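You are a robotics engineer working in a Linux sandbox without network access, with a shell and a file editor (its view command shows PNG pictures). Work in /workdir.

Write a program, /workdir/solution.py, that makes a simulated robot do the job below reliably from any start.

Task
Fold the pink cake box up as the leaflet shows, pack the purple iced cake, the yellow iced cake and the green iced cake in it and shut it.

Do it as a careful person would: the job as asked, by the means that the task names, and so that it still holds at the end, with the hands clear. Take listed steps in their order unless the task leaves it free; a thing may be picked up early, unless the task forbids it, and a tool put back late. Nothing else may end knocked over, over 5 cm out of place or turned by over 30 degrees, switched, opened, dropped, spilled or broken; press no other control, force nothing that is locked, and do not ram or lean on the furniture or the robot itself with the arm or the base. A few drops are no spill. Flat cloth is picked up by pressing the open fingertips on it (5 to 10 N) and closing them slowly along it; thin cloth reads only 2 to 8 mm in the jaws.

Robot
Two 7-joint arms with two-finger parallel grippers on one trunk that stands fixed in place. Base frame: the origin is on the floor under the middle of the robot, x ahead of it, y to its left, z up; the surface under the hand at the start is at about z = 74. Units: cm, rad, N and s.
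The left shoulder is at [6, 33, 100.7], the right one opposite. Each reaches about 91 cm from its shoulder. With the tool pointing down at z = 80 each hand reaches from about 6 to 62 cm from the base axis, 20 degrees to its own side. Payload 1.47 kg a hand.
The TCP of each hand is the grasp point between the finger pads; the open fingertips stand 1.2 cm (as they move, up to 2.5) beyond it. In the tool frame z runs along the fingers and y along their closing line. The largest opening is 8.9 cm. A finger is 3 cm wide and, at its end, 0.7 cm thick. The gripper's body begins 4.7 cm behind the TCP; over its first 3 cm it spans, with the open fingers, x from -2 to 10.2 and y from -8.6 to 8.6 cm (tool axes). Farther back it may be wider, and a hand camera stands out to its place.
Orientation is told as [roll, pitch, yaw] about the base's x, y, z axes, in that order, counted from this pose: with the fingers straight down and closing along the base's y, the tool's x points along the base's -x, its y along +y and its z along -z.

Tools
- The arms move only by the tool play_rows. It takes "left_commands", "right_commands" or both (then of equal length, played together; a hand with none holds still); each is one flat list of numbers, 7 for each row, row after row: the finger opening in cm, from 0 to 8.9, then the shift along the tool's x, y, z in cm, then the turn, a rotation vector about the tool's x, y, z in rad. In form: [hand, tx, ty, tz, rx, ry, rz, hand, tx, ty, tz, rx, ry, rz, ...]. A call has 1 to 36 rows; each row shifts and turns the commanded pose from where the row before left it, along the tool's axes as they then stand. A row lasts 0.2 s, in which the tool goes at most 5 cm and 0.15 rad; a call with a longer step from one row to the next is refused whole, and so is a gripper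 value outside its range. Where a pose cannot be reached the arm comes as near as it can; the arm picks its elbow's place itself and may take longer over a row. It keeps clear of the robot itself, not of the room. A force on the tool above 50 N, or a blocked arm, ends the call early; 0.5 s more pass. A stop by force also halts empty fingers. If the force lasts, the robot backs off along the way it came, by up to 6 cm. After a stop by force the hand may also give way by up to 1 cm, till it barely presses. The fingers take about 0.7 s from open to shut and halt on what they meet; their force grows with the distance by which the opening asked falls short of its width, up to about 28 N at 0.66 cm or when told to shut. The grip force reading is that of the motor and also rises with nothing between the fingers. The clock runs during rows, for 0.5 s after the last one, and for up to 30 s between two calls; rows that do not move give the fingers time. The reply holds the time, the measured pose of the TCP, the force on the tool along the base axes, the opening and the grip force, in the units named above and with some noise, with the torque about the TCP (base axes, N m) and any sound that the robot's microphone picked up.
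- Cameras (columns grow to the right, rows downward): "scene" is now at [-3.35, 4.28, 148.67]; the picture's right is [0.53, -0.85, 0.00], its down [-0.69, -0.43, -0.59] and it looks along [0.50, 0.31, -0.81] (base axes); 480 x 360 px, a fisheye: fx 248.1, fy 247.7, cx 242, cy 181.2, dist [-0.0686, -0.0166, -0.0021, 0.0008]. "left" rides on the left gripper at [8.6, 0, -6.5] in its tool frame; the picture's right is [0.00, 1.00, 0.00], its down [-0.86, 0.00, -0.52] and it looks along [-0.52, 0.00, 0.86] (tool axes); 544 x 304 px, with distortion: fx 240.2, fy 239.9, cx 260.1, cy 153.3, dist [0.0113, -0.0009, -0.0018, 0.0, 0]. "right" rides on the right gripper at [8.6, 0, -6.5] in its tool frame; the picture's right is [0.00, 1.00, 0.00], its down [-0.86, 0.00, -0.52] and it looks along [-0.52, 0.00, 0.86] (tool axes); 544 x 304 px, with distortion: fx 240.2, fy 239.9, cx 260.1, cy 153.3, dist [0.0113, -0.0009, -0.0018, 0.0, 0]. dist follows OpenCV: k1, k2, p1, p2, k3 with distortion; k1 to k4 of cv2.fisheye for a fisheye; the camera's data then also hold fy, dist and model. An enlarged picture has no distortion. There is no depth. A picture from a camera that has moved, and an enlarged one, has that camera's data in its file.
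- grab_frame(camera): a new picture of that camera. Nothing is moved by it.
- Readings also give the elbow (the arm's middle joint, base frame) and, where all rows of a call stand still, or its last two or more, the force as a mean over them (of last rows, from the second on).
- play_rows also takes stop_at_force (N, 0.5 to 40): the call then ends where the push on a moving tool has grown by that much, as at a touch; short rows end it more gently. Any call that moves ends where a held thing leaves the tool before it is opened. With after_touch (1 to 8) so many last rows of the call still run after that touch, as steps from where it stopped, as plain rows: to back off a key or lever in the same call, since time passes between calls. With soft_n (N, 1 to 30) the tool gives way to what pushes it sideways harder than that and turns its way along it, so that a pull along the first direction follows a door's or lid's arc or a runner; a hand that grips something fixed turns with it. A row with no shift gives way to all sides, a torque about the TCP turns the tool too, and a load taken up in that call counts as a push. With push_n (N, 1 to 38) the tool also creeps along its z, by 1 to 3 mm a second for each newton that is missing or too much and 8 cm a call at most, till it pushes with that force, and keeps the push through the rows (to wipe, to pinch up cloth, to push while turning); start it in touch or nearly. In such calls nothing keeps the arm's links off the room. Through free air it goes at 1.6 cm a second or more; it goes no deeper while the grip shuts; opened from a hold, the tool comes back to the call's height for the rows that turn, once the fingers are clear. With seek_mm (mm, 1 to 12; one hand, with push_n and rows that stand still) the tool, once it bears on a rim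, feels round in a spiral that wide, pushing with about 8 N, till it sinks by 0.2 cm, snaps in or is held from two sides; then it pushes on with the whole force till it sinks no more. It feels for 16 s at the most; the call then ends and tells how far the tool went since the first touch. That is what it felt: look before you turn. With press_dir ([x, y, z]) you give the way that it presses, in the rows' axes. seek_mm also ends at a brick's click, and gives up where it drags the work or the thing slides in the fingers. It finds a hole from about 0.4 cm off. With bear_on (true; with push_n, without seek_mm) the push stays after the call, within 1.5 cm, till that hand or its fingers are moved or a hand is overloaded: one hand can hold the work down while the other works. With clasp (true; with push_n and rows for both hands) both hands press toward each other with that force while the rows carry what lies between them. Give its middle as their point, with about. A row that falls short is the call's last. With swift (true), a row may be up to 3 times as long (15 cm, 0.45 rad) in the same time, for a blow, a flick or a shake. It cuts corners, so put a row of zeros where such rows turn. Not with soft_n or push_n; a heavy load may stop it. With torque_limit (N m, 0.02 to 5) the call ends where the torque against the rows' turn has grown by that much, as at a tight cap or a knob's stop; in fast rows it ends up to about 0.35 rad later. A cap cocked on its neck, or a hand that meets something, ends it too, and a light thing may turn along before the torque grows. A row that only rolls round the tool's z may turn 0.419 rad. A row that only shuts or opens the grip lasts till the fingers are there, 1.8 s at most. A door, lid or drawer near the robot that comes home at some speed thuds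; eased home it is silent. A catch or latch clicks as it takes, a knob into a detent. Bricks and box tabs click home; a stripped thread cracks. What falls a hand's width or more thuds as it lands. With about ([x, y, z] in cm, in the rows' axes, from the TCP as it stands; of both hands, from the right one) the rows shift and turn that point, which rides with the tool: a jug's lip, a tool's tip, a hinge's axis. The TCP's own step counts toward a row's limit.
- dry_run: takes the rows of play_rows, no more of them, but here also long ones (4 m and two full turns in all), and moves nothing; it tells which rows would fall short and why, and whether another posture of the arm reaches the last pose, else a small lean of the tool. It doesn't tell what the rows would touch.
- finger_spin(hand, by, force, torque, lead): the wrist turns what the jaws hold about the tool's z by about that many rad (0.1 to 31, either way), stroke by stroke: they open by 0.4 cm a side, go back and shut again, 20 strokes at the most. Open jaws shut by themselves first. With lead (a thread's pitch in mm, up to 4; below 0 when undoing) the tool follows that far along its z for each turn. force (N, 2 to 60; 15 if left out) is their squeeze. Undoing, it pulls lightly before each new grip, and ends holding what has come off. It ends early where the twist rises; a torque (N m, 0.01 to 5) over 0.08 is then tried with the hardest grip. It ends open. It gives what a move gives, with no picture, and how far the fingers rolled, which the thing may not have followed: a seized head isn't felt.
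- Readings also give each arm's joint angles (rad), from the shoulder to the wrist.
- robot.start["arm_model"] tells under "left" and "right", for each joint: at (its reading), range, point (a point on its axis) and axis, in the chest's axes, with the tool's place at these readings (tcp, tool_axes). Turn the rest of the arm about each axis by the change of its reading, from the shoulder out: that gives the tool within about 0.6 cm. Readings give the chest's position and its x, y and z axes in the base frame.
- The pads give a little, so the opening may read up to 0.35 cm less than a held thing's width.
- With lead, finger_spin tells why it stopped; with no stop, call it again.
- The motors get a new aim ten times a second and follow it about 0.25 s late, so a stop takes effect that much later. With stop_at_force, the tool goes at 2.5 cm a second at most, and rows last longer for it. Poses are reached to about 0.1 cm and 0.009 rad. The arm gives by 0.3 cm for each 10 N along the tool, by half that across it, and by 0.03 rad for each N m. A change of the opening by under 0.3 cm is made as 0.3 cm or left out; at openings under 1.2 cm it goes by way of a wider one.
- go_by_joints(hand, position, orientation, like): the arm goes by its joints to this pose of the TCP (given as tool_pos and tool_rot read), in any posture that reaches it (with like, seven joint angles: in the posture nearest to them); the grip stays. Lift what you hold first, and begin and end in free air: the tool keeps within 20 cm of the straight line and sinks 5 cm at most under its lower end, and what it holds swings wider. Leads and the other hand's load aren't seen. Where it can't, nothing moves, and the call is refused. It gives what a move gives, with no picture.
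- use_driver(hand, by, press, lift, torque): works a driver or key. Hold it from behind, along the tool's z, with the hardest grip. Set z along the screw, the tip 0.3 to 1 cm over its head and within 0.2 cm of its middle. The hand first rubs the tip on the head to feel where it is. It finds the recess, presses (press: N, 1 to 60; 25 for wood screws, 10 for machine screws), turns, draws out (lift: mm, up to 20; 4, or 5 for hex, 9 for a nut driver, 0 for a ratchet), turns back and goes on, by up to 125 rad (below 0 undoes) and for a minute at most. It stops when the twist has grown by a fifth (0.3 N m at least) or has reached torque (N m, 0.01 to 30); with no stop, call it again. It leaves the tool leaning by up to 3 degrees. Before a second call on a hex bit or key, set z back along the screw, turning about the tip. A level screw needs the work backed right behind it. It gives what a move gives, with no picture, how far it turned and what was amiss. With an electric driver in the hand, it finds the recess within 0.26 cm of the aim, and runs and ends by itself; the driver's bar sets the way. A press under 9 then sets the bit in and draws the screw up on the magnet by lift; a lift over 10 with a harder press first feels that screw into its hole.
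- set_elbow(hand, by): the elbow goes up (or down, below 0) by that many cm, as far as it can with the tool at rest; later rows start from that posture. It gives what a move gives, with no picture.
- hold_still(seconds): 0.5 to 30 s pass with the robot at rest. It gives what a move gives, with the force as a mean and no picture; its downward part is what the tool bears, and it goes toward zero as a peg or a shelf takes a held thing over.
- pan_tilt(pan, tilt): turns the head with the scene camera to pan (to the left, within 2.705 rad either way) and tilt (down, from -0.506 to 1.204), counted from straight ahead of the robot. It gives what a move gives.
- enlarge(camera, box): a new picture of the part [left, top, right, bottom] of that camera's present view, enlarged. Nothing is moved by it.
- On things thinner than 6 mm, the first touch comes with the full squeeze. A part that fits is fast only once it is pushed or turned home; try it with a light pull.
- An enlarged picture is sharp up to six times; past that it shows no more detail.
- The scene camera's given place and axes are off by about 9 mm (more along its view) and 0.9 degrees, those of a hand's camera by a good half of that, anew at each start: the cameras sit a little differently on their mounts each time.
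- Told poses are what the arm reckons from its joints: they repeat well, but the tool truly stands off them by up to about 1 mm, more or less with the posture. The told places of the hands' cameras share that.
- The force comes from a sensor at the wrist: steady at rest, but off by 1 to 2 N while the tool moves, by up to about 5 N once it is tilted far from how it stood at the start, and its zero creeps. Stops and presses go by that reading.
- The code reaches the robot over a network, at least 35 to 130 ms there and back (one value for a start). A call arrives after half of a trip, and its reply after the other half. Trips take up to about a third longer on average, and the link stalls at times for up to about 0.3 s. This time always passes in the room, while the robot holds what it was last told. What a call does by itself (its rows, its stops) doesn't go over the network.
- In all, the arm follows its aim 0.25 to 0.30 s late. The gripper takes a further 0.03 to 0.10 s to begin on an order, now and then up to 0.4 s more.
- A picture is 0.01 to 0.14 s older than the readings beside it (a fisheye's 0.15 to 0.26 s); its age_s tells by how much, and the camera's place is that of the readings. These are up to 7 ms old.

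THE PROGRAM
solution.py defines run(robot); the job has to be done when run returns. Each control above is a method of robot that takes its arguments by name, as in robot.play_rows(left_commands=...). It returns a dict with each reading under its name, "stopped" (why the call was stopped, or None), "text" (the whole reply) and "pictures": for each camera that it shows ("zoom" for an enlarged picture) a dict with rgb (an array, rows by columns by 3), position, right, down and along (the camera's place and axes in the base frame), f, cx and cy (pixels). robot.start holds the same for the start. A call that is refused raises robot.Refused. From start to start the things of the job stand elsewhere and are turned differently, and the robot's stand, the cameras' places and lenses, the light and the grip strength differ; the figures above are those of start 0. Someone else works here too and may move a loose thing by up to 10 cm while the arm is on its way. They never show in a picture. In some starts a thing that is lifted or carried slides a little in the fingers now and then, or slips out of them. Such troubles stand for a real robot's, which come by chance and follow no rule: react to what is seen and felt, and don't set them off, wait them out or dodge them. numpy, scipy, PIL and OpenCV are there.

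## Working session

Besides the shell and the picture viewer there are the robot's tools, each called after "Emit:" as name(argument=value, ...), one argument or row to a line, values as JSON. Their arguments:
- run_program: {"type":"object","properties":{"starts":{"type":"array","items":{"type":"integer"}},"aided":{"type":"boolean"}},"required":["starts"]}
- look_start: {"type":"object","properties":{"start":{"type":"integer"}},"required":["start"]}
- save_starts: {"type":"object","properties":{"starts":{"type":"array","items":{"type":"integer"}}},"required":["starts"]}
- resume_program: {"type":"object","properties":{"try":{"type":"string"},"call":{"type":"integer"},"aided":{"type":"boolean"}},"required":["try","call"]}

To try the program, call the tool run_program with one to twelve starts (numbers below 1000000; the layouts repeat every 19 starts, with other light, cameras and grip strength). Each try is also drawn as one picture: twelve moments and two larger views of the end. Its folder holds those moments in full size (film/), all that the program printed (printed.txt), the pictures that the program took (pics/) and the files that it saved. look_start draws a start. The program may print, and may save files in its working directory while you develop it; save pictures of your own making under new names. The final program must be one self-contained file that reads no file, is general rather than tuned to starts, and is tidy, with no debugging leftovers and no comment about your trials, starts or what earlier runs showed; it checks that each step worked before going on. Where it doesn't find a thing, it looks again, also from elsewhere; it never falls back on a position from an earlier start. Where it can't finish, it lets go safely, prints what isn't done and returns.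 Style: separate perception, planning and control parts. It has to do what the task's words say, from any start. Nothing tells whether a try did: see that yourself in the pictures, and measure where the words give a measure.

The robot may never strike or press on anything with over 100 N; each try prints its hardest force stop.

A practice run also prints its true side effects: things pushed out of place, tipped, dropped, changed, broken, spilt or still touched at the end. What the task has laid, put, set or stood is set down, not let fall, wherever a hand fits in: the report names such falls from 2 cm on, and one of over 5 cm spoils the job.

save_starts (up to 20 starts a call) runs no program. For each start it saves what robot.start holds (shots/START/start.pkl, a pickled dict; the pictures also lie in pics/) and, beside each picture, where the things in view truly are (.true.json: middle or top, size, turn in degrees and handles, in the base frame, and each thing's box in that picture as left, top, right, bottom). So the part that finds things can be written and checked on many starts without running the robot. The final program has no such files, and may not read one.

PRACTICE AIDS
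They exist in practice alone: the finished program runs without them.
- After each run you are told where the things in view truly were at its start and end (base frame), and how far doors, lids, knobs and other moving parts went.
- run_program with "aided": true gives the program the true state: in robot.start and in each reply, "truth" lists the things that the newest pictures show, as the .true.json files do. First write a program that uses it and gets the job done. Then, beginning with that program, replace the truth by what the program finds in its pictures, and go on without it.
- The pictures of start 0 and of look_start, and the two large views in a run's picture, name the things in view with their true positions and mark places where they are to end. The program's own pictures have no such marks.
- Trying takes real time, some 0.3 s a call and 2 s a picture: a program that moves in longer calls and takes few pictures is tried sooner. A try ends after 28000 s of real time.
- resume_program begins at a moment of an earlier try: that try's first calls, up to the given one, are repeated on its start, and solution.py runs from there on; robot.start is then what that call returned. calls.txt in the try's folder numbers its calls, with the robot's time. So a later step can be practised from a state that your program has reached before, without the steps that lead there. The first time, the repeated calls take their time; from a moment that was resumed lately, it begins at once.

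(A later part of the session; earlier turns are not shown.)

Emit:
run_program(
  starts=[1043,1044,1045,1046,1047,1048,1049,1050,1051,1052],
)

```text
start 1043: the program ran to its end; ended at 1074 s after 663 calls; force stops 0; side effects: none; picture: runs/091_start1043/film.png
truly, at the start (base frame, cm): pink cake box middle [44.8, 14.5, 74.1], turned -73.0 degrees; purple iced cake middle [43.5, 38.5, 75.2], turned -122.0 degrees; pink cake box inside top [45.0, 14.5, 74.3], turned -73.0 degrees; yellow iced cake middle [35.3, 37.5, 75.2], turned -172.0 degrees; green iced cake middle [54.4, -7.2, 75.2], turned -18.0 degrees; pink cake box right side middle [48.0, 4.1, 74.1], turned to 0.0 degrees (shut 90.0, open 0.0); pink cake box right front ear middle [39.4, 1.5, 74.1], turned to -0.0 degrees (shut 90.0, open 0.0); pink cake box right back ear middle [56.4, 6.8, 74.1], turned to 0.0 degrees (shut 90.0, open 0.0); pink cake box left side middle [41.7, 24.8, 74.1], turned to 0.0 degrees (shut 90.0, open 0.0); pink cake box left front ear middle [33.0, 22.1, 74.1], turned to -0.0 degrees (shut 90.0, open 0.0); pink cake box front wall middle [36.4, 11.9, 74.1], turned to -0.0 degrees (shut 90.0, open 0.0); pink cake box wall top middle [34.0, 11.2, 74.1], turned to -0.0 degrees (shut 90.0, open 0.0); pink cake box left back ear middle [50.0, 27.4, 74.1], turned to 0.0 degrees (shut 90.0, open 0.0); pink cake box inner wall middle [31.7, 10.4, 74.1], turned to 0.0 degrees (shut 90.0, open 0.0); pink cake box back wall middle [53.3, 17.1, 74.1], turned to -0.0 degrees (shut 90.0, open 0.0); pink cake box right lid wing middle [64.3, 10.2, 74.1], turned to 0.0 degrees (shut 90.0, open 0.0)
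truly, at the end (base frame, cm): pink cake box middle [46.7, 2.3, 74.1], turned -1.0 degrees; purple iced cake middle [41.8, 3.0, 75.5], turned -96.0 degrees; pink cake box inside top [46.7, 2.5, 74.3], turned -1.0 degrees; yellow iced cake middle [46.6, 2.9, 75.5], turned -92.0 degrees; napkin middle [53.0, -34.4, 75.9], its own corners [[51.6, -37.1, 74.0], [42.5, -32.7, 74.1], [51.8, -25.9, 74.6], [65.9, -41.5, 74.1]], 24% lying open; pink cake box wall top middle [46.6, -4.0, 78.5], turned to 80.7 degrees (shut 90.0, open 0.0); pink cake box front wall middle [46.6, -4.3, 76.3], turned to 89.4 degrees (shut 90.0, open 0.0); pink cake box inner wall middle [46.6, -3.6, 76.4], turned to 98.3 degrees (shut 90.0, open 0.0); pink cake box lid flap middle [46.6, -3.2, 76.6], turned to 86.1 degrees (shut 90.0, open 0.0); pink cake box right front ear middle [52.5, -4.1, 76.2], turned to 89.6 degrees (shut 90.0, open 0.0); pink cake box back wall middle [46.9, 9.1, 76.3], turned to 87.1 degrees (shut 90.0, open 0.0); pink cake box left back ear middle [40.7, 8.8, 76.3], turned to 89.4 degrees (shut 90.0, open 0.0); pink cake box right back ear middle [53.0, 8.6, 76.2], turned to 89.4 degrees (shut 90.0, open 0.0); pink cake box lid middle [46.7, 3.1, 78.4], turned to 93.4 degrees (shut 90.0, open 0.0); pink cake box left side middle [38.1, 2.5, 76.3], turned to 90.7 degrees (shut 90.0, open 0.0); pink cake box left lid wing middle [38.6, 3.0, 76.8], turned to 91.1 degrees (shut 90.0, open 0.0)
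truly, parts that move: pink cake box right side turns from 90 (shut) to 0 (open) degrees: 0 at the start, 0 to 158.5 on the way, 91.3 at the end; pink cake box right front ear turns from 90 (shut) to 0 (open) degrees: -0 at the start, -71.8 to 147.9 on the way, 89.6 at the end; pink cake box right back ear turns from 90 (shut) to 0 (open) degrees: 0 at the start, -71.8 to 146.3 on the way, 89.4 at the end; pink cake box left side turns from 90 (shut) to 0 (open) degrees: 0 at the start, 0 to 157.8 on the way, 90.7 at the end; pink cake box left front ear turns from 90 (shut) to 0 (open) degrees: -0 at the start, -69.5 to 148.1 on the way, 89.6 at the end; pink cake box front wall turns from 90 (shut) to 0 (open) degrees: -0 at the start, -0 to 90.7 on the way, 89.4 at the end; pink cake box wall top turns from 90 (shut) to 0 (open) degrees: -0 at the start, -0.1 to 98.6 on the way, 80.7 at the end; pink cake box left back ear turns from 90 (shut) to 0 (open) degrees: 0 at the start, -69.5 to 144.6 on the way, 89.4 at the end
The box is folded, packed and shut.

start 1044: the program ran to its end; ended at 1089 s after 692 calls; force stops 0; side effects: none; picture: runs/091_start1044/film.png
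truly, at the start (base frame, cm): pink cake box middle [47.5, 12.4, 74.1], turned -70.0 degrees; purple iced cake middle [45.3, 31.1, 75.2], turned -51.0 degrees; pink cake box inside top [47.7, 12.4, 74.3], turned -70.0 degrees; yellow iced cake middle [38.7, 41.1, 75.2], turned -82.0 degrees; green iced cake middle [50.7, -7.1, 75.2], turned -174.0 degrees; pink cake box right front ear middle [42.8, -0.9, 74.1], turned to -0.0 degrees (shut 90.0, open 0.0); pink cake box right side middle [51.3, 2.2, 74.1], turned to 0.0 degrees (shut 90.0, open 0.0); pink cake box front wall middle [39.2, 9.3, 74.1], turned to -0.0 degrees (shut 90.0, open 0.0); pink cake box wall top middle [36.9, 8.5, 74.1], turned to -0.0 degrees (shut 90.0, open 0.0); pink cake box right back ear middle [59.5, 5.2, 74.1], turned to 0.0 degrees (shut 90.0, open 0.0); pink cake box inner wall middle [34.6, 7.6, 74.1], turned to 0.0 degrees (shut 90.0, open 0.0); pink cake box back wall middle [55.8, 15.4, 74.1], turned to -0.0 degrees (shut 90.0, open 0.0); pink cake box right lid wing middle [67.2, 9.1, 74.1], turned to 0.0 degrees (shut 90.0, open 0.0); pink cake box left front ear middle [35.3, 19.4, 74.1], turned to -0.0 degrees (shut 90.0, open 0.0); pink cake box left side middle [43.8, 22.5, 74.1], turned to 0.0 degrees (shut 90.0, open 0.0); pink cake box left back ear middle [52.1, 25.5, 74.1], turned to 0.0 degrees (shut 90.0, open 0.0)
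truly, at the end (base frame, cm): pink cake box middle [47.9, 2.6, 74.1], turned -4.0 degrees; purple iced cake middle [43.1, 3.6, 75.5], turned -94.0 degrees; pink cake box inside top [47.9, 2.8, 74.3], turned -4.0 degrees; yellow iced cake middle [47.9, 3.4, 75.5], turned -91.0 degrees; napkin middle [53.0, -34.4, 75.9], its own corners [[51.6, -37.1, 74.0], [42.5, -32.7, 74.1], [51.8, -25.9, 74.6], [65.9, -41.5, 74.1]], 24% lying open; pink cake box wall top middle [47.5, -3.7, 78.5], turned to 81.1 degrees (shut 90.0, open 0.0); pink cake box front wall middle [47.4, -4.1, 76.3], turned to 89.4 degrees (shut 90.0, open 0.0); pink cake box inner wall middle [47.5, -3.4, 76.4], turned to 97.8 degrees (shut 90.0, open 0.0); pink cake box lid flap middle [47.5, -2.9, 76.6], turned to 86.1 degrees (shut 90.0, open 0.0); pink cake box right front ear middle [53.4, -4.1, 76.3], turned to 89.6 degrees (shut 90.0, open 0.0); pink cake box back wall middle [48.3, 9.4, 76.3], turned to 87.1 degrees (shut 90.0, open 0.0); pink cake box left back ear middle [42.1, 9.3, 76.3], turned to 89.3 degrees (shut 90.0, open 0.0); pink cake box right back ear middle [54.4, 8.5, 76.3], turned to 89.4 degrees (shut 90.0, open 0.0); pink cake box lid middle [47.9, 3.3, 78.4], turned to 93.4 degrees (shut 90.0, open 0.0); pink cake box left side middle [39.2, 3.1, 76.3], turned to 90.2 degrees (shut 90.0, open 0.0); pink cake box left lid wing middle [39.7, 3.6, 76.8], turned to 90.8 degrees (shut 90.0, open 0.0)
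truly, parts that move: pink cake box right front ear turns from 90 (shut) to 0 (open) degrees: -0 at the start, -71.8 to 150.1 on the way, 89.6 at the end; pink cake box right side turns from 90 (shut) to 0 (open) degrees: 0 at the start, 0 to 158.5 on the way, 90.5 at the end; pink cake box front wall turns from 90 (shut) to 0 (open) degrees: -0 at the start, -0 to 91 on the way, 89.4 at the end; pink cake box wall top turns from 90 (shut) to 0 (open) degrees: -0 at the start, -0.1 to 98.9 on the way, 81.1 at the end; pink cake box right back ear turns from 90 (shut) to 0 (open) degrees: 0 at the start, -71.8 to 144.1 on the way, 89.4 at the end; pink cake box inner wall turns from 90 (shut) to 0 (open) degrees: 0 at the start, 0 to 109.1 on the way, 97.8 at the end; pink cake box back wall turns from 90 (shut) to 0 (open) degrees: -0 at the start, -0.2 to 90.6 on the way, 87.1 at the end; pink cake box right lid wing turns from 90 (shut) to 0 (open) degrees: 0 at the start, 0 to 160.5 on the way, 95.3 at the end
The box is folded, packed and shut.

start 1045: the program ran to its end; ended at 1049 s after 661 calls; force stops 0; side effects: none; picture: runs/091_start1045/film.png
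truly, at the start (base frame, cm): pink cake box middle [50.2, 24.1, 74.1], turned -59.0 degrees; purple iced cake middle [42.4, 46.2, 75.2], turned 139.0 degrees; pink cake box inside top [50.4, 24.2, 74.3], turned -59.0 degrees; yellow iced cake middle [53.6, 49.2, 75.2], turned 144.0 degrees; green iced cake middle [64.0, 7.0, 75.2], turned 148.0 degrees; pink cake box right front ear middle [47.9, 10.3, 74.1], turned to -0.0 degrees (shut 90.0, open 0.0); pink cake box right side middle [55.7, 14.8, 74.1], turned to 0.0 degrees (shut 90.0, open 0.0); pink cake box inner wall middle [38.4, 17.1, 74.1], turned to 0.0 degrees (shut 90.0, open 0.0); pink cake box wall top middle [40.5, 18.4, 74.1], turned to -0.0 degrees (shut 90.0, open 0.0); pink cake box front wall middle [42.6, 19.7, 74.1], turned to -0.0 degrees (shut 90.0, open 0.0); pink cake box right back ear middle [63.2, 19.3, 74.1], turned to 0.0 degrees (shut 90.0, open 0.0); pink cake box left side middle [44.7, 33.5, 74.1], turned to 0.0 degrees (shut 90.0, open 0.0); pink cake box left back ear middle [52.3, 37.9, 74.1], turned to 0.0 degrees (shut 90.0, open 0.0); napkin middle [63.1, -24.4, 75.9], its own corners [[61.6, -27.1, 74.0], [52.6, -22.7, 74.1], [61.8, -15.9, 74.6], [75.9, -31.4, 74.1]], 24% lying open; pink cake box left front ear middle [36.9, 28.8, 74.1], turned to -0.0 degrees (shut 90.0, open 0.0); pink cake box left lid wing middle [60.2, 41.4, 74.1], turned to 0.0 degrees (shut 90.0, open 0.0)
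truly, at the end (base frame, cm): pink cake box middle [50.3, 12.7, 74.1], turned -4.0 degrees; purple iced cake middle [45.3, 13.6, 75.5], turned 86.0 degrees; pink cake box inside top [50.3, 12.8, 74.3], turned -4.0 degrees; yellow iced cake middle [50.2, 13.2, 75.5], turned 88.0 degrees; pink cake box wall top middle [49.9, 6.3, 78.5], turned to 80.5 degrees (shut 90.0, open 0.0); napkin middle [63.1, -24.4, 75.9], its own corners [[61.6, -27.1, 74.0], [52.6, -22.7, 74.1], [61.8, -15.9, 74.6], [75.9, -31.4, 74.1]], 24% lying open; pink cake box front wall middle [49.8, 6.0, 76.3], turned to 89.4 degrees (shut 90.0, open 0.0); pink cake box left front ear middle [44.0, 6.7, 76.3], turned to 89.6 degrees (shut 90.0, open 0.0); pink cake box inner wall middle [49.9, 6.7, 76.4], turned to 98.5 degrees (shut 90.0, open 0.0); pink cake box lid flap middle [49.9, 7.1, 76.8], turned to 86.6 degrees (shut 90.0, open 0.0); pink cake box right front ear middle [55.8, 5.9, 76.3], turned to 89.6 degrees (shut 90.0, open 0.0); pink cake box left back ear middle [44.6, 19.4, 76.2], turned to 89.4 degrees (shut 90.0, open 0.0); pink cake box back wall middle [50.8, 19.4, 76.3], turned to 87.0 degrees (shut 90.0, open 0.0); pink cake box right back ear middle [56.9, 18.5, 76.3], turned to 89.4 degrees (shut 90.0, open 0.0); pink cake box lid middle [50.4, 13.4, 78.5], turned to 92.8 degrees (shut 90.0, open 0.0); pink cake box left lid wing middle [42.2, 13.7, 76.9], turned to 92.8 degrees (shut 90.0, open 0.0)
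truly, parts that move: pink cake box right front ear turns from 90 (shut) to 0 (open) degrees: -0 at the start, -68.9 to 144.9 on the way, 89.6 at the end; pink cake box right side turns from 90 (shut) to 0 (open) degrees: 0 at the start, 0 to 157.7 on the way, 90.9 at the end; pink cake box inner wall turns from 90 (shut) to 0 (open) degrees: 0 at the start, 0 to 109.3 on the way, 98.5 at the end; pink cake box wall top turns from 90 (shut) to 0 (open) degrees: -0 at the start, -0.1 to 99.1 on the way, 80.5 at the end; pink cake box front wall turns from 90 (shut) to 0 (open) degrees: -0 at the start, -0 to 90.8 on the way, 89.4 at the end; pink cake box right back ear turns from 90 (shut) to 0 (open) degrees: 0 at the start, -68.9 to 145.2 on the way, 89.4 at the end; pink cake box left side turns from 90 (shut) to 0 (open) degrees: 0 at the start, 0 to 158 on the way, 90.9 at the end; pink cake box left back ear turns from 90 (shut) to 0 (open) degrees: 0 at the start, -70.2 to 144.3 on the way, 89.4 at the end
The box is folded, packed and shut.

start 1046: the program ran to its end; ended at 1146 s after 702 calls; force stops 0; side effects: none; picture: runs/091_start1046/film.png
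truly, at the start (base frame, cm): pink cake box middle [60.1, 19.2, 74.1], turned 96.0 degrees; purple iced cake middle [52.6, 49.0, 75.2], turned -54.0 degrees; pink cake box inside top [60.0, 19.2, 74.3], turned 96.0 degrees; yellow iced cake middle [58.7, 38.4, 75.2], turned -39.0 degrees; green iced cake middle [46.0, -1.4, 75.2], turned -129.0 degrees; pink cake box left lid wing middle [43.8, 7.7, 74.1], turned to 0.0 degrees (shut 90.0, open 0.0); pink cake box left back ear middle [52.5, 7.6, 74.1], turned to 0.0 degrees (shut 90.0, open 0.0); pink cake box right lid wing middle [41.9, 27.2, 74.1], turned to 0.0 degrees (shut 90.0, open 0.0); pink cake box left side middle [61.2, 8.4, 74.1], turned to 0.0 degrees (shut 90.0, open 0.0); pink cake box right back ear middle [50.4, 29.1, 74.1], turned to 0.0 degrees (shut 90.0, open 0.0); pink cake box lid middle [43.1, 17.5, 74.1], turned to -0.0 degrees (shut 90.0, open 0.0); pink cake box back wall middle [51.3, 18.3, 74.1], turned to -0.0 degrees (shut 90.0, open 0.0); pink cake box lid flap middle [35.3, 16.7, 74.1], turned to 0.0 degrees (shut 90.0, open 0.0); napkin middle [63.0, -24.4, 75.9], its own corners [[61.6, -27.1, 74.0], [52.5, -22.7, 74.1], [61.8, -15.9, 74.6], [75.9, -31.5, 74.1]], 24% lying open; pink cake box right side middle [59.1, 29.9, 74.1], turned to 0.0 degrees (shut 90.0, open 0.0); pink cake box left front ear middle [70.2, 9.3, 74.1], turned to -0.0 degrees (shut 90.0, open 0.0)
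truly, at the end (base frame, cm): pink cake box middle [50.6, 12.2, 74.1], turned 2.0 degrees; purple iced cake middle [45.9, 12.7, 75.5], turned -90.0 degrees; pink cake box inside top [50.6, 12.4, 74.3], turned 2.0 degrees; yellow iced cake middle [50.7, 12.9, 75.5], turned -87.0 degrees; napkin middle [63.0, -24.4, 75.9], its own corners [[61.6, -27.1, 74.0], [52.5, -22.7, 74.1], [61.8, -15.9, 74.6], [75.9, -31.5, 74.1]], 24% lying open; pink cake box wall top middle [50.8, 5.8, 78.5], turned to 81.4 degrees (shut 90.0, open 0.0); pink cake box left front ear middle [44.9, 5.7, 76.3], turned to 89.6 degrees (shut 90.0, open 0.0); pink cake box front wall middle [50.8, 5.5, 76.3], turned to 89.4 degrees (shut 90.0, open 0.0); pink cake box inner wall middle [50.8, 6.2, 76.4], turned to 97.5 degrees (shut 90.0, open 0.0); pink cake box lid flap middle [50.8, 6.7, 77.0], turned to 87.3 degrees (shut 90.0, open 0.0); pink cake box right front ear middle [56.7, 6.0, 76.3], turned to 89.6 degrees (shut 90.0, open 0.0); pink cake box back wall middle [50.4, 19.0, 76.3], turned to 86.9 degrees (shut 90.0, open 0.0); pink cake box left back ear middle [44.3, 18.3, 76.3], turned to 89.4 degrees (shut 90.0, open 0.0); pink cake box right back ear middle [56.6, 18.7, 76.3], turned to 89.4 degrees (shut 90.0, open 0.0); pink cake box lid middle [50.6, 12.9, 78.6], turned to 91.9 degrees (shut 90.0, open 0.0); pink cake box left lid wing middle [42.5, 12.4, 77.0], turned to 92.8 degrees (shut 90.0, open 0.0)
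truly, parts that move: pink cake box left lid wing turns from 90 (shut) to 0 (open) degrees: 0 at the start, 0 to 156.3 on the way, 92.8 at the end; pink cake box left back ear turns from 90 (shut) to 0 (open) degrees: 0 at the start, -70 to 144.6 on the way, 89.4 at the end; pink cake box right lid wing turns from 90 (shut) to 0 (open) degrees: 0 at the start, 0 to 157.5 on the way, 93.5 at the end; pink cake box left side turns from 90 (shut) to 0 (open) degrees: 0 at the start, -0.1 to 158 on the way, 90.8 at the end; pink cake box right back ear turns from 90 (shut) to 0 (open) degrees: 0 at the start, -68.9 to 143.5 on the way, 89.4 at the end; pink cake box lid turns from 90 (shut) to 0 (open) degrees: -0 at the start, -0.2 to 91.9 on the way, 91.9 at the end; pink cake box back wall turns from 90 (shut) to 0 (open) degrees: -0 at the start, -0.3 to 90.6 on the way, 86.9 at the end; pink cake box lid flap turns from 90 (shut) to 0 (open) degrees: 0 at the start, 0 to 121.8 on the way, 87.3 at the end
The box is folded, packed and shut.

start 1047: the program ran to its end; ended at 1113 s after 689 calls; force stops 0; side effects: none; picture: runs/091_start1047/film.png
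truly, at the start (base frame, cm): pink cake box middle [42.5, 16.7, 74.1], turned -82.0 degrees; purple iced cake middle [38.0, 40.0, 75.2], turned -63.0 degrees; pink cake box inside top [42.6, 16.7, 74.3], turned -82.0 degrees; yellow iced cake middle [56.7, 38.7, 75.2], turned -8.0 degrees; green iced cake middle [40.4, -4.2, 75.2], turned 41.0 degrees; pink cake box left front ear middle [32.1, 26.2, 74.1], turned to -0.0 degrees (shut 90.0, open 0.0); pink cake box right back ear middle [52.6, 7.2, 74.1], turned to 0.0 degrees (shut 90.0, open 0.0); pink cake box left side middle [41.0, 27.4, 74.1], turned to 0.0 degrees (shut 90.0, open 0.0); pink cake box right side middle [43.9, 6.0, 74.1], turned to 0.0 degrees (shut 90.0, open 0.0); pink cake box right lid wing middle [61.0, 9.3, 74.1], turned to 0.0 degrees (shut 90.0, open 0.0); pink cake box right front ear middle [34.9, 4.8, 74.1], turned to -0.0 degrees (shut 90.0, open 0.0); pink cake box back wall middle [51.2, 17.9, 74.1], turned to -0.0 degrees (shut 90.0, open 0.0); pink cake box wall top middle [31.3, 15.2, 74.1], turned to -0.0 degrees (shut 90.0, open 0.0); pink cake box inner wall middle [28.8, 14.9, 74.1], turned to -0.0 degrees (shut 90.0, open 0.0); pink cake box front wall middle [33.7, 15.5, 74.1], turned to -0.0 degrees (shut 90.0, open 0.0); pink cake box left back ear middle [49.7, 28.6, 74.1], turned to 0.0 degrees (shut 90.0, open 0.0)
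truly, at the end (base frame, cm): pink cake box middle [47.5, 2.4, 74.1], turned -3.0 degrees; purple iced cake middle [42.6, 3.1, 75.5], turned -93.0 degrees; pink cake box inside top [47.5, 2.6, 74.3], turned -3.0 degrees; yellow iced cake middle [47.6, 2.8, 75.5], turned 88.0 degrees; green iced cake middle [52.4, 2.8, 75.5], turned 88.0 degrees; napkin middle [58.0, -34.4, 75.9], its own corners [[56.6, -37.1, 74.0], [47.5, -32.7, 74.1], [56.8, -25.9, 74.6], [70.9, -41.5, 74.1]], 24% lying open; pink cake box wall top middle [47.2, -3.9, 78.5], turned to 81.3 degrees (shut 90.0, open 0.0); pink cake box front wall middle [47.2, -4.2, 76.3], turned to 89.4 degrees (shut 90.0, open 0.0); pink cake box inner wall middle [47.2, -3.5, 76.4], turned to 97.7 degrees (shut 90.0, open 0.0); pink cake box lid flap middle [47.2, -3.1, 76.9], turned to 87.3 degrees (shut 90.0, open 0.0); pink cake box right front ear middle [53.1, -4.1, 76.2], turned to 89.6 degrees (shut 90.0, open 0.0); pink cake box back wall middle [47.7, 9.2, 76.3], turned to 86.9 degrees (shut 90.0, open 0.0); pink cake box left back ear middle [41.6, 9.1, 76.3], turned to 89.4 degrees (shut 90.0, open 0.0); pink cake box right back ear middle [53.9, 8.5, 76.2], turned to 89.4 degrees (shut 90.0, open 0.0); pink cake box lid middle [47.5, 3.2, 78.6], turned to 92.0 degrees (shut 90.0, open 0.0); pink cake box left lid wing middle [39.3, 3.2, 77.0], turned to 91.2 degrees (shut 90.0, open 0.0)
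truly, parts that move: pink cake box left front ear turns from 90 (shut) to 0 (open) degrees: -0 at the start, -72.3 to 149.3 on the way, 89.6 at the end; pink cake box right back ear turns from 90 (shut) to 0 (open) degrees: 0 at the start, -69.6 to 145.5 on the way, 89.4 at the end; pink cake box left side turns from 90 (shut) to 0 (open) degrees: 0 at the start, 0 to 158.7 on the way, 90.8 at the end; pink cake box right side turns from 90 (shut) to 0 (open) degrees: 0 at the start, -0.1 to 157.9 on the way, 91.2 at the end; pink cake box right lid wing turns from 90 (shut) to 0 (open) degrees: 0 at the start, 0 to 158.3 on the way, 94 at the end; pink cake box right front ear turns from 90 (shut) to 0 (open) degrees: -0 at the start, -69.7 to 149 on the way, 89.6 at the end; pink cake box back wall turns from 90 (shut) to 0 (open) degrees: -0 at the start, -0.2 to 90.6 on the way, 86.9 at the end; pink cake box wall top turns from 90 (shut) to 0 (open) degrees: -0 at the start, -0.1 to 98.4 on the way, 81.3 at the end
The box is folded, packed and shut.

start 1048: the program ran to its end; ended at 1159 s after 717 calls; force stops 0; side effects: none; picture: runs/091_start1048/film.png
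truly, at the start (base frame, cm): pink cake box middle [37.8, 22.3, 74.1], turned -92.0 degrees; purple iced cake middle [35.2, 43.3, 75.2], turned -156.0 degrees; pink cake box inside top [37.9, 22.3, 74.3], turned -92.0 degrees; yellow iced cake middle [54.7, 37.8, 75.2], turned -178.0 degrees; green iced cake middle [42.2, 3.4, 75.2], turned -53.0 degrees; pink cake box left front ear middle [29.1, 33.4, 74.1], turned to -0.0 degrees (shut 90.0, open 0.0); pink cake box right back ear middle [46.1, 11.2, 74.1], turned to 0.0 degrees (shut 90.0, open 0.0); pink cake box left side middle [38.2, 33.1, 74.1], turned to 0.0 degrees (shut 90.0, open 0.0); pink cake box right side middle [37.4, 11.5, 74.1], turned to 0.0 degrees (shut 90.0, open 0.0); pink cake box right lid wing middle [54.8, 11.9, 74.1], turned to 0.0 degrees (shut 90.0, open 0.0); pink cake box front wall middle [29.0, 22.6, 74.1], turned to -0.0 degrees (shut 90.0, open 0.0); pink cake box wall top middle [26.5, 22.7, 74.1], turned to -0.0 degrees (shut 90.0, open 0.0); pink cake box inner wall middle [24.0, 22.8, 74.1], turned to -0.0 degrees (shut 90.0, open 0.0); pink cake box left back ear middle [46.9, 32.7, 74.1], turned to 0.0 degrees (shut 90.0, open 0.0); pink cake box back wall middle [46.6, 22.0, 74.1], turned to -0.0 degrees (shut 90.0, open 0.0); pink cake box right front ear middle [28.4, 11.8, 74.1], turned to -0.0 degrees (shut 90.0, open 0.0)
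truly, at the end (base frame, cm): pink cake box middle [47.4, 7.6, 74.1], turned -4.0 degrees; purple iced cake middle [42.6, 8.5, 75.5], turned -94.0 degrees; pink cake box inside top [47.4, 7.8, 74.3], turned -4.0 degrees; yellow iced cake middle [47.7, 8.2, 75.5], turned -95.0 degrees; green iced cake middle [52.5, 7.7, 75.5], turned -95.0 degrees; napkin middle [53.1, -29.4, 75.9], its own corners [[51.6, -32.1, 74.0], [42.6, -27.7, 74.1], [51.8, -20.9, 74.6], [65.9, -36.5, 74.1]], 24% lying open; pink cake box wall top middle [46.9, 1.3, 78.5], turned to 81.4 degrees (shut 90.0, open 0.0); pink cake box front wall middle [46.9, 1.0, 76.3], turned to 89.4 degrees (shut 90.0, open 0.0); pink cake box inner wall middle [47.0, 1.7, 76.4], turned to 97.6 degrees (shut 90.0, open 0.0); pink cake box lid flap middle [47.0, 2.1, 76.8], turned to 86.8 degrees (shut 90.0, open 0.0); pink cake box left front ear middle [41.1, 1.8, 76.2], turned to 89.6 degrees (shut 90.0, open 0.0); pink cake box right front ear middle [52.8, 0.9, 76.3], turned to 89.6 degrees (shut 90.0, open 0.0); pink cake box left back ear middle [41.8, 14.4, 76.2], turned to 89.4 degrees (shut 90.0, open 0.0); pink cake box back wall middle [48.0, 14.4, 76.3], turned to 87.0 degrees (shut 90.0, open 0.0); pink cake box right back ear middle [54.1, 13.5, 76.3], turned to 89.4 degrees (shut 90.0, open 0.0); pink cake box lid middle [47.5, 8.3, 78.5], turned to 92.6 degrees (shut 90.0, open 0.0)
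truly, parts that move: pink cake box left front ear turns from 90 (shut) to 0 (open) degrees: -0 at the start, -69.2 to 147.8 on the way, 89.6 at the end; pink cake box right back ear turns from 90 (shut) to 0 (open) degrees: 0 at the start, -71.3 to 144.6 on the way, 89.4 at the end; pink cake box left side turns from 90 (shut) to 0 (open) degrees: 0 at the start, -0.1 to 157.7 on the way, 91.2 at the end; pink cake box right side turns from 90 (shut) to 0 (open) degrees: 0 at the start, -0.1 to 158.4 on the way, 90.7 at the end; pink cake box right lid wing turns from 90 (shut) to 0 (open) degrees: 0 at the start, 0 to 158.9 on the way, 94.4 at the end; pink cake box front wall turns from 90 (shut) to 0 (open) degrees: -0 at the start, -0 to 90.7 on the way, 89.4 at the end; pink cake box wall top turns from 90 (shut) to 0 (open) degrees: -0 at the start, -0.1 to 98.5 on the way, 81.4 at the end; pink cake box inner wall turns from 90 (shut) to 0 (open) degrees: -0 at the start, -0 to 109.6 on the way, 97.6 at the end
Could not fold the flap: the edge slipped off the pad
The box is folded, packed and shut.

start 1049: the program ran to its end; ended at 1096 s after 694 calls; force stops 0; side effects: none; picture: runs/091_start1049/film.png
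truly, at the start (base frame, cm): pink cake box middle [52.8, 12.0, 74.1], turned -57.0 degrees; purple iced cake middle [41.8, 31.9, 75.2], turned -29.0 degrees; pink cake box inside top [53.0, 12.1, 74.3], turned -57.0 degrees; yellow iced cake middle [51.8, 34.0, 75.2], turned -42.0 degrees; green iced cake middle [44.7, -19.6, 75.2], turned 13.0 degrees; pink cake box right front ear middle [51.1, -2.0, 74.1], turned to -0.0 degrees (shut 90.0, open 0.0); pink cake box inner wall middle [41.3, 4.5, 74.1], turned to 0.0 degrees (shut 90.0, open 0.0); pink cake box wall top middle [43.3, 5.8, 74.1], turned to -0.0 degrees (shut 90.0, open 0.0); pink cake box front wall middle [45.4, 7.2, 74.1], turned to -0.0 degrees (shut 90.0, open 0.0); pink cake box right side middle [58.7, 2.9, 74.1], turned to 0.0 degrees (shut 90.0, open 0.0); pink cake box left back ear middle [54.3, 25.8, 74.1], turned to 0.0 degrees (shut 90.0, open 0.0); pink cake box left lid wing middle [62.1, 29.6, 74.1], turned to 0.0 degrees (shut 90.0, open 0.0); pink cake box left side middle [46.9, 21.1, 74.1], turned to 0.0 degrees (shut 90.0, open 0.0); pink cake box left front ear middle [39.4, 16.1, 74.1], turned to -0.0 degrees (shut 90.0, open 0.0); pink cake box right back ear middle [66.0, 7.7, 74.1], turned to 0.0 degrees (shut 90.0, open 0.0); pink cake box back wall middle [60.2, 16.8, 74.1], turned to -0.0 degrees (shut 90.0, open 0.0)
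truly, at the end (base frame, cm): pink cake box middle [47.6, 3.0, 74.1], turned -4.0 degrees; purple iced cake middle [42.5, 3.8, 75.5], turned -90.0 degrees; pink cake box inside top [47.6, 3.1, 74.3], turned -4.0 degrees; yellow iced cake middle [47.4, 3.5, 75.5], turned -92.0 degrees; green iced cake middle [52.5, 3.2, 75.5], turned 85.0 degrees; napkin middle [58.0, -34.4, 75.9], its own corners [[56.6, -37.1, 74.0], [47.5, -32.7, 74.1], [56.8, -25.9, 74.6], [70.9, -41.5, 74.1]], 24% lying open; pink cake box wall top middle [47.1, -3.4, 78.5], turned to 81.0 degrees (shut 90.0, open 0.0); pink cake box front wall middle [47.1, -3.7, 76.3], turned to 89.4 degrees (shut 90.0, open 0.0); pink cake box inner wall middle [47.1, -3.0, 76.4], turned to 97.9 degrees (shut 90.0, open 0.0); pink cake box lid flap middle [47.1, -2.5, 76.6], turned to 86.1 degrees (shut 90.0, open 0.0); pink cake box right front ear middle [53.0, -3.8, 76.3], turned to 89.6 degrees (shut 90.0, open 0.0); pink cake box back wall middle [48.1, 9.7, 76.3], turned to 87.1 degrees (shut 90.0, open 0.0); pink cake box left back ear middle [41.9, 9.8, 76.2], turned to 89.4 degrees (shut 90.0, open 0.0); pink cake box right back ear middle [54.2, 8.8, 76.3], turned to 89.4 degrees (shut 90.0, open 0.0); pink cake box lid middle [47.6, 3.7, 78.4], turned to 93.4 degrees (shut 90.0, open 0.0); pink cake box left side middle [39.0, 3.6, 76.3], turned to 91.0 degrees (shut 90.0, open 0.0)
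truly, parts that move: pink cake box right front ear turns from 90 (shut) to 0 (open) degrees: -0 at the start, -69.9 to 146.7 on the way, 89.6 at the end; pink cake box inner wall turns from 90 (shut) to 0 (open) degrees: 0 at the start, 0 to 109.4 on the way, 97.9 at the end; pink cake box wall top turns from 90 (shut) to 0 (open) degrees: -0 at the start, -0.1 to 98.8 on the way, 81 at the end; pink cake box front wall turns from 90 (shut) to 0 (open) degrees: -0 at the start, -0 to 90.7 on the way, 89.4 at the end; pink cake box right side turns from 90 (shut) to 0 (open) degrees: 0 at the start, 0 to 158 on the way, 90.6 at the end; pink cake box left back ear turns from 90 (shut) to 0 (open) degrees: 0 at the start, -71.7 to 144.6 on the way, 89.4 at the end; pink cake box left lid wing turns from 90 (shut) to 0 (open) degrees: 0 at the start, 0 to 154 on the way, 91.2 at the end; pink cake box left side turns from 90 (shut) to 0 (open) degrees: 0 at the start, 0 to 158.5 on the way, 91 at the end
The box is folded, packed and shut.

start 1050: the program ran to its end; ended at 1103 s after 692 calls; force stops 0; side effects: none; picture: runs/091_start1050/film.png
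truly, at the start (base frame, cm): pink cake box middle [47.6, 19.1, 74.1], turned -103.0 degrees; purple iced cake middle [67.5, 45.9, 75.2], turned -154.0 degrees; pink cake box inside top [47.8, 19.0, 74.3], turned -103.0 degrees; yellow iced cake middle [51.1, 40.4, 75.2], turned 61.0 degrees; green iced cake middle [58.6, -1.6, 75.2], turned 109.0 degrees; pink cake box right side middle [45.2, 8.5, 74.1], turned to 0.0 degrees (shut 90.0, open 0.0); pink cake box left front ear middle [41.1, 31.6, 74.1], turned to -0.0 degrees (shut 90.0, open 0.0); pink cake box right back ear middle [53.8, 6.6, 74.1], turned to 0.0 degrees (shut 90.0, open 0.0); pink cake box right front ear middle [36.4, 10.5, 74.1], turned to -0.0 degrees (shut 90.0, open 0.0); pink cake box right lid wing middle [62.4, 5.7, 74.1], turned to 0.0 degrees (shut 90.0, open 0.0); pink cake box inner wall middle [34.2, 22.0, 74.1], turned to 0.0 degrees (shut 90.0, open 0.0); pink cake box left side middle [50.0, 29.6, 74.1], turned to 0.0 degrees (shut 90.0, open 0.0); pink cake box wall top middle [36.6, 21.5, 74.1], turned to -0.0 degrees (shut 90.0, open 0.0); pink cake box front wall middle [39.0, 21.0, 74.1], turned to -0.0 degrees (shut 90.0, open 0.0); pink cake box back wall middle [56.2, 17.1, 74.1], turned to -0.0 degrees (shut 90.0, open 0.0); pink cake box lid middle [64.3, 15.3, 74.1], turned to -0.0 degrees (shut 90.0, open 0.0)
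truly, at the end (base frame, cm): pink cake box middle [47.6, 8.1, 74.1], turned -5.0 degrees; purple iced cake middle [42.6, 9.0, 75.5], turned -95.0 degrees; pink cake box inside top [47.6, 8.3, 74.3], turned -5.0 degrees; yellow iced cake middle [47.5, 8.7, 75.5], turned 86.0 degrees; napkin middle [58.1, -29.4, 75.9], its own corners [[56.6, -32.1, 74.0], [47.6, -27.7, 74.1], [56.8, -20.9, 74.6], [70.9, -36.4, 74.1]], 24% lying open; pink cake box wall top middle [47.1, 1.8, 78.5], turned to 81.1 degrees (shut 90.0, open 0.0); pink cake box front wall middle [47.1, 1.4, 76.3], turned to 89.4 degrees (shut 90.0, open 0.0); pink cake box inner wall middle [47.1, 2.1, 76.4], turned to 97.9 degrees (shut 90.0, open 0.0); pink cake box lid flap middle [47.2, 2.6, 76.6], turned to 86.1 degrees (shut 90.0, open 0.0); pink cake box left front ear middle [41.2, 2.2, 76.3], turned to 89.6 degrees (shut 90.0, open 0.0); pink cake box right front ear middle [53.0, 1.3, 76.3], turned to 89.6 degrees (shut 90.0, open 0.0); pink cake box left back ear middle [41.9, 14.9, 76.3], turned to 89.4 degrees (shut 90.0, open 0.0); pink cake box back wall middle [48.1, 14.8, 76.3], turned to 87.1 degrees (shut 90.0, open 0.0); pink cake box right back ear middle [54.3, 13.9, 76.2], turned to 89.4 degrees (shut 90.0, open 0.0); pink cake box lid middle [47.7, 8.8, 78.4], turned to 93.4 degrees (shut 90.0, open 0.0); pink cake box left side middle [39.0, 8.8, 76.3], turned to 90.4 degrees (shut 90.0, open 0.0)
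truly, parts that move: pink cake box right side turns from 90 (shut) to 0 (open) degrees: 0 at the start, -0.1 to 158.2 on the way, 90.9 at the end; pink cake box left front ear turns from 90 (shut) to 0 (open) degrees: -0 at the start, -70.4 to 150.8 on the way, 89.6 at the end; pink cake box right back ear turns from 90 (shut) to 0 (open) degrees: 0 at the start, -70.6 to 144.1 on the way, 89.4 at the end; pink cake box right front ear turns from 90 (shut) to 0 (open) degrees: -0 at the start, -70.7 to 145.8 on the way, 89.6 at the end; pink cake box right lid wing turns from 90 (shut) to 0 (open) degrees: 0 at the start, 0 to 157.9 on the way, 93.7 at the end; pink cake box inner wall turns from 90 (shut) to 0 (open) degrees: 0 at the start, 0 to 109.2 on the way, 97.9 at the end; pink cake box left side turns from 90 (shut) to 0 (open) degrees: 0 at the start, 0 to 158.1 on the way, 90.4 at the end; pink cake box wall top turns from 90 (shut) to 0 (open) degrees: -0 at the start, -0.1 to 98.9 on the way, 81.1 at the end
The box is folded, packed and shut.

start 1051: the program ran to its end; ended at 224 s after 196 calls; force stops 0; side effects: none; picture: runs/091_start1051/film.png
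truly, at the start (base frame, cm): pink cake box middle [56.5, 9.7, 74.1], turned -159.0 degrees; purple iced cake middle [36.2, 39.6, 75.2], turned 34.0 degrees; pink cake box inside top [56.6, 9.6, 74.3], turned -159.0 degrees; yellow iced cake middle [68.3, 29.7, 75.2], turned 112.0 degrees; green iced cake middle [42.4, -6.6, 75.2], turned -169.0 degrees; pink cake box right back ear middle [49.7, -2.4, 74.1], turned to 0.0 degrees (shut 90.0, open 0.0); pink cake box right side middle [46.5, 5.8, 74.1], turned to 0.0 degrees (shut 90.0, open 0.0); pink cake box right lid wing middle [53.8, -10.0, 74.1], turned to 0.0 degrees (shut 90.0, open 0.0); pink cake box inner wall middle [51.5, 22.5, 74.1], turned to 0.0 degrees (shut 90.0, open 0.0); pink cake box right front ear middle [43.2, 14.2, 74.1], turned to -0.0 degrees (shut 90.0, open 0.0); pink cake box wall top middle [52.4, 20.3, 74.1], turned to -0.0 degrees (shut 90.0, open 0.0); pink cake box back wall middle [59.7, 1.5, 74.1], turned to -0.0 degrees (shut 90.0, open 0.0); pink cake box front wall middle [53.3, 17.9, 74.1], turned to -0.0 degrees (shut 90.0, open 0.0); pink cake box left front ear middle [63.3, 22.1, 74.1], turned to -0.0 degrees (shut 90.0, open 0.0); pink cake box lid middle [62.8, -6.2, 74.1], turned to -0.0 degrees (shut 90.0, open 0.0); pink cake box lid flap middle [65.6, -13.5, 74.1], turned to 0.0 degrees (shut 90.0, open 0.0)
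truly, at the end (base frame, cm): pink cake box middle [56.5, 9.7, 74.1], turned -159.0 degrees; purple iced cake middle [36.2, 39.6, 75.2], turned 34.0 degrees; pink cake box inside top [56.6, 9.6, 74.3], turned -159.0 degrees; yellow iced cake middle [45.5, 36.5, 75.2], turned 113.0 degrees; green iced cake middle [42.4, -6.6, 75.2], turned -169.0 degrees; pink cake box inner wall middle [51.5, 22.5, 74.2], turned to -0.0 degrees (shut 90.0, open 0.0); pink cake box wall top middle [52.4, 20.3, 74.2], turned to -0.0 degrees (shut 90.0, open 0.0); pink cake box front wall middle [53.3, 17.9, 74.1], turned to -0.0 degrees (shut 90.0, open 0.0); napkin middle [58.0, -34.4, 75.9], its own corners [[56.6, -37.1, 74.0], [47.5, -32.7, 74.1], [56.8, -25.9, 74.6], [70.9, -41.5, 74.1]], 24% lying open; pink cake box right front ear middle [43.2, 14.2, 74.2], turned to -0.0 degrees (shut 90.0, open 0.0); pink cake box left front ear middle [63.3, 22.1, 74.2], turned to -0.0 degrees (shut 90.0, open 0.0); pink cake box right lid wing middle [53.8, -10.1, 74.2], turned to 0.0 degrees (shut 90.0, open 0.0); pink cake box right side middle [46.5, 5.8, 74.2], turned to 0.0 degrees (shut 90.0, open 0.0); pink cake box lid flap middle [65.7, -13.5, 74.2], turned to -0.0 degrees (shut 90.0, open 0.0); pink cake box left side middle [66.6, 13.7, 74.2], turned to 0.0 degrees (shut 90.0, open 0.0); pink cake box right back ear middle [49.7, -2.4, 74.2], turned to 0.0 degrees (shut 90.0, open 0.0)
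truly, parts that move: pink cake box right back ear turns from 90 (shut) to 0 (open) degrees: 0 at the start, 0 to 0 on the way, 0 at the end; pink cake box right side turns from 90 (shut) to 0 (open) degrees: 0 at the start, 0 to 0 on the way, 0 at the end; pink cake box right lid wing turns from 90 (shut) to 0 (open) degrees: 0 at the start, 0 to 0 on the way, 0 at the end; pink cake box inner wall turns from 90 (shut) to 0 (open) degrees: 0 at the start, 0 to 0 on the way, -0 at the end; pink cake box right front ear turns from 90 (shut) to 0 (open) degrees: -0 at the start, -0 to -0 on the way, -0 at the end; pink cake box wall top turns from 90 (shut) to 0 (open) degrees: -0 at the start, -0 to -0 on the way, -0 at the end; pink cake box back wall turns from 90 (shut) to 0 (open) degrees: -0 at the start, -0 to -0 on the way, 0 at the end; pink cake box front wall turns from 90 (shut) to 0 (open) degrees: -0 at the start, -0 to -0 on the way, -0 at the end
Could not slide the blank into place: there is no free spot for a cake
Could not slide the blank into place: there is no free spot for a cake
Could not slide the blank into place: there is no free spot for a cake
Could not slide the blank into place: there is no free spot for a cake
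Could not slide the blank into place: stopped in row 6 (left hand): the arm was blocked (forearm on something outside); the commanded pose is now the measured one
Could not slide the blank into place: stopped (left hand): the arm was blocked (forearm on something outside); the commanded pose is now the measured one
Not done: slide the blank into place, fold the near side, fold the far side, fold the far back ear, fold the near back ear, fold the far front ear, fold the near front ear, raise the front wall, roll the inner wall over the ears, fold the near wing, fold the far wing, fold the flap, raise the back wall, pack the purple cake, pack the yellow cake, pack the green cake, check the packing, shut the lid

start 1052: the program ran to its end; ended at 1140 s after 728 calls; force stops 0; side effects: none; picture: runs/091_start1052/film.png
truly, at the start (base frame, cm): pink cake box middle [53.2, 15.5, 74.1], turned -72.0 degrees; purple iced cake middle [59.4, 37.0, 75.2], turned 134.0 degrees; pink cake box inside top [53.4, 15.5, 74.3], turned -72.0 degrees; yellow iced cake middle [51.4, 46.8, 75.2], turned -32.0 degrees; green iced cake middle [58.5, -3.6, 75.2], turned 144.0 degrees; pink cake box right front ear middle [48.0, 2.4, 74.1], turned to -0.0 degrees (shut 90.0, open 0.0); pink cake box right side middle [56.6, 5.2, 74.1], turned to 0.0 degrees (shut 90.0, open 0.0); pink cake box left side middle [49.9, 25.8, 74.1], turned to 0.0 degrees (shut 90.0, open 0.0); pink cake box left front ear middle [41.3, 22.9, 74.1], turned to -0.0 degrees (shut 90.0, open 0.0); pink cake box inner wall middle [40.1, 11.2, 74.1], turned to 0.0 degrees (shut 90.0, open 0.0); pink cake box wall top middle [42.5, 12.0, 74.1], turned to -0.0 degrees (shut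 90.0, open 0.0); pink cake box front wall middle [44.8, 12.7, 74.1], turned to -0.0 degrees (shut 90.0, open 0.0); pink cake box left back ear middle [58.2, 28.4, 74.1], turned to 0.0 degrees (shut 90.0, open 0.0); pink cake box right back ear middle [64.9, 7.9, 74.1], turned to 0.0 degrees (shut 90.0, open 0.0); pink cake box left lid wing middle [66.7, 30.2, 74.1], turned to 0.0 degrees (shut 90.0, open 0.0); napkin middle [63.1, -29.4, 75.9], its own corners [[61.6, -32.1, 74.0], [52.6, -27.7, 74.1], [61.8, -20.9, 74.6], [75.9, -36.4, 74.1]], 24% lying open
truly, at the end (base frame, cm): pink cake box middle [49.8, 7.3, 74.1], turned -1.0 degrees; purple iced cake middle [44.9, 8.2, 75.5], turned 88.0 degrees; pink cake box inside top [49.8, 7.5, 74.3], turned -1.0 degrees; yellow iced cake middle [49.7, 8.0, 75.5], turned -90.0 degrees; pink cake box wall top middle [49.6, 1.0, 78.5], turned to 81.4 degrees (shut 90.0, open 0.0); napkin middle [63.1, -29.4, 75.9], its own corners [[61.6, -32.1, 74.0], [52.6, -27.7, 74.1], [61.8, -20.9, 74.6], [75.9, -36.4, 74.1]], 24% lying open; pink cake box front wall middle [49.6, 0.7, 76.3], turned to 89.4 degrees (shut 90.0, open 0.0); pink cake box left front ear middle [43.7, 1.1, 76.3], turned to 89.6 degrees (shut 90.0, open 0.0); pink cake box inner wall middle [49.7, 1.4, 76.4], turned to 97.5 degrees (shut 90.0, open 0.0); pink cake box lid flap middle [49.7, 1.8, 76.5], turned to 85.6 degrees (shut 90.0, open 0.0); pink cake box right front ear middle [55.6, 0.9, 76.3], turned to 89.6 degrees (shut 90.0, open 0.0); pink cake box back wall middle [50.0, 14.1, 76.3], turned to 87.1 degrees (shut 90.0, open 0.0); pink cake box left back ear middle [43.8, 13.8, 76.3], turned to 89.4 degrees (shut 90.0, open 0.0); pink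 cake box right back ear middle [56.1, 13.5, 76.3], turned to 89.4 degrees (shut 90.0, open 0.0); pink cake box lid middle [49.8, 8.1, 78.3], turned to 93.9 degrees (shut 90.0, open 0.0); pink cake box left side middle [41.2, 7.6, 76.3], turned to 90.7 degrees (shut 90.0, open 0.0)
truly, parts that move: pink cake box right front ear turns from 90 (shut) to 0 (open) degrees: -0 at the start, -68.4 to 149.1 on the way, 89.6 at the end; pink cake box right side turns from 90 (shut) to 0 (open) degrees: 0 at the start, 0 to 157.6 on the way, 90.5 at the end; pink cake box left side turns from 90 (shut) to 0 (open) degrees: 0 at the start, 0 to 158.8 on the way, 90.7 at the end; pink cake box left front ear turns from 90 (shut) to 0 (open) degrees: -0 at the start, -72.7 to 148.4 on the way, 89.6 at the end; pink cake box inner wall turns from 90 (shut) to 0 (open) degrees: 0 at the start, 0 to 109 on the way, 97.5 at the end; pink cake box wall top turns from 90 (shut) to 0 (open) degrees: -0 at the start, -0.1 to 98.7 on the way, 81.4 at the end; pink cake box front wall turns from 90 (shut) to 0 (open) degrees: -0 at the start, -0 to 90.7 on the way, 89.4 at the end; pink cake box left back ear turns from 90 (shut) to 0 (open) degrees: 0 at the start, -72.7 to 143.9 on the way, 89.4 at the end
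The box is folded, packed and shut.
```

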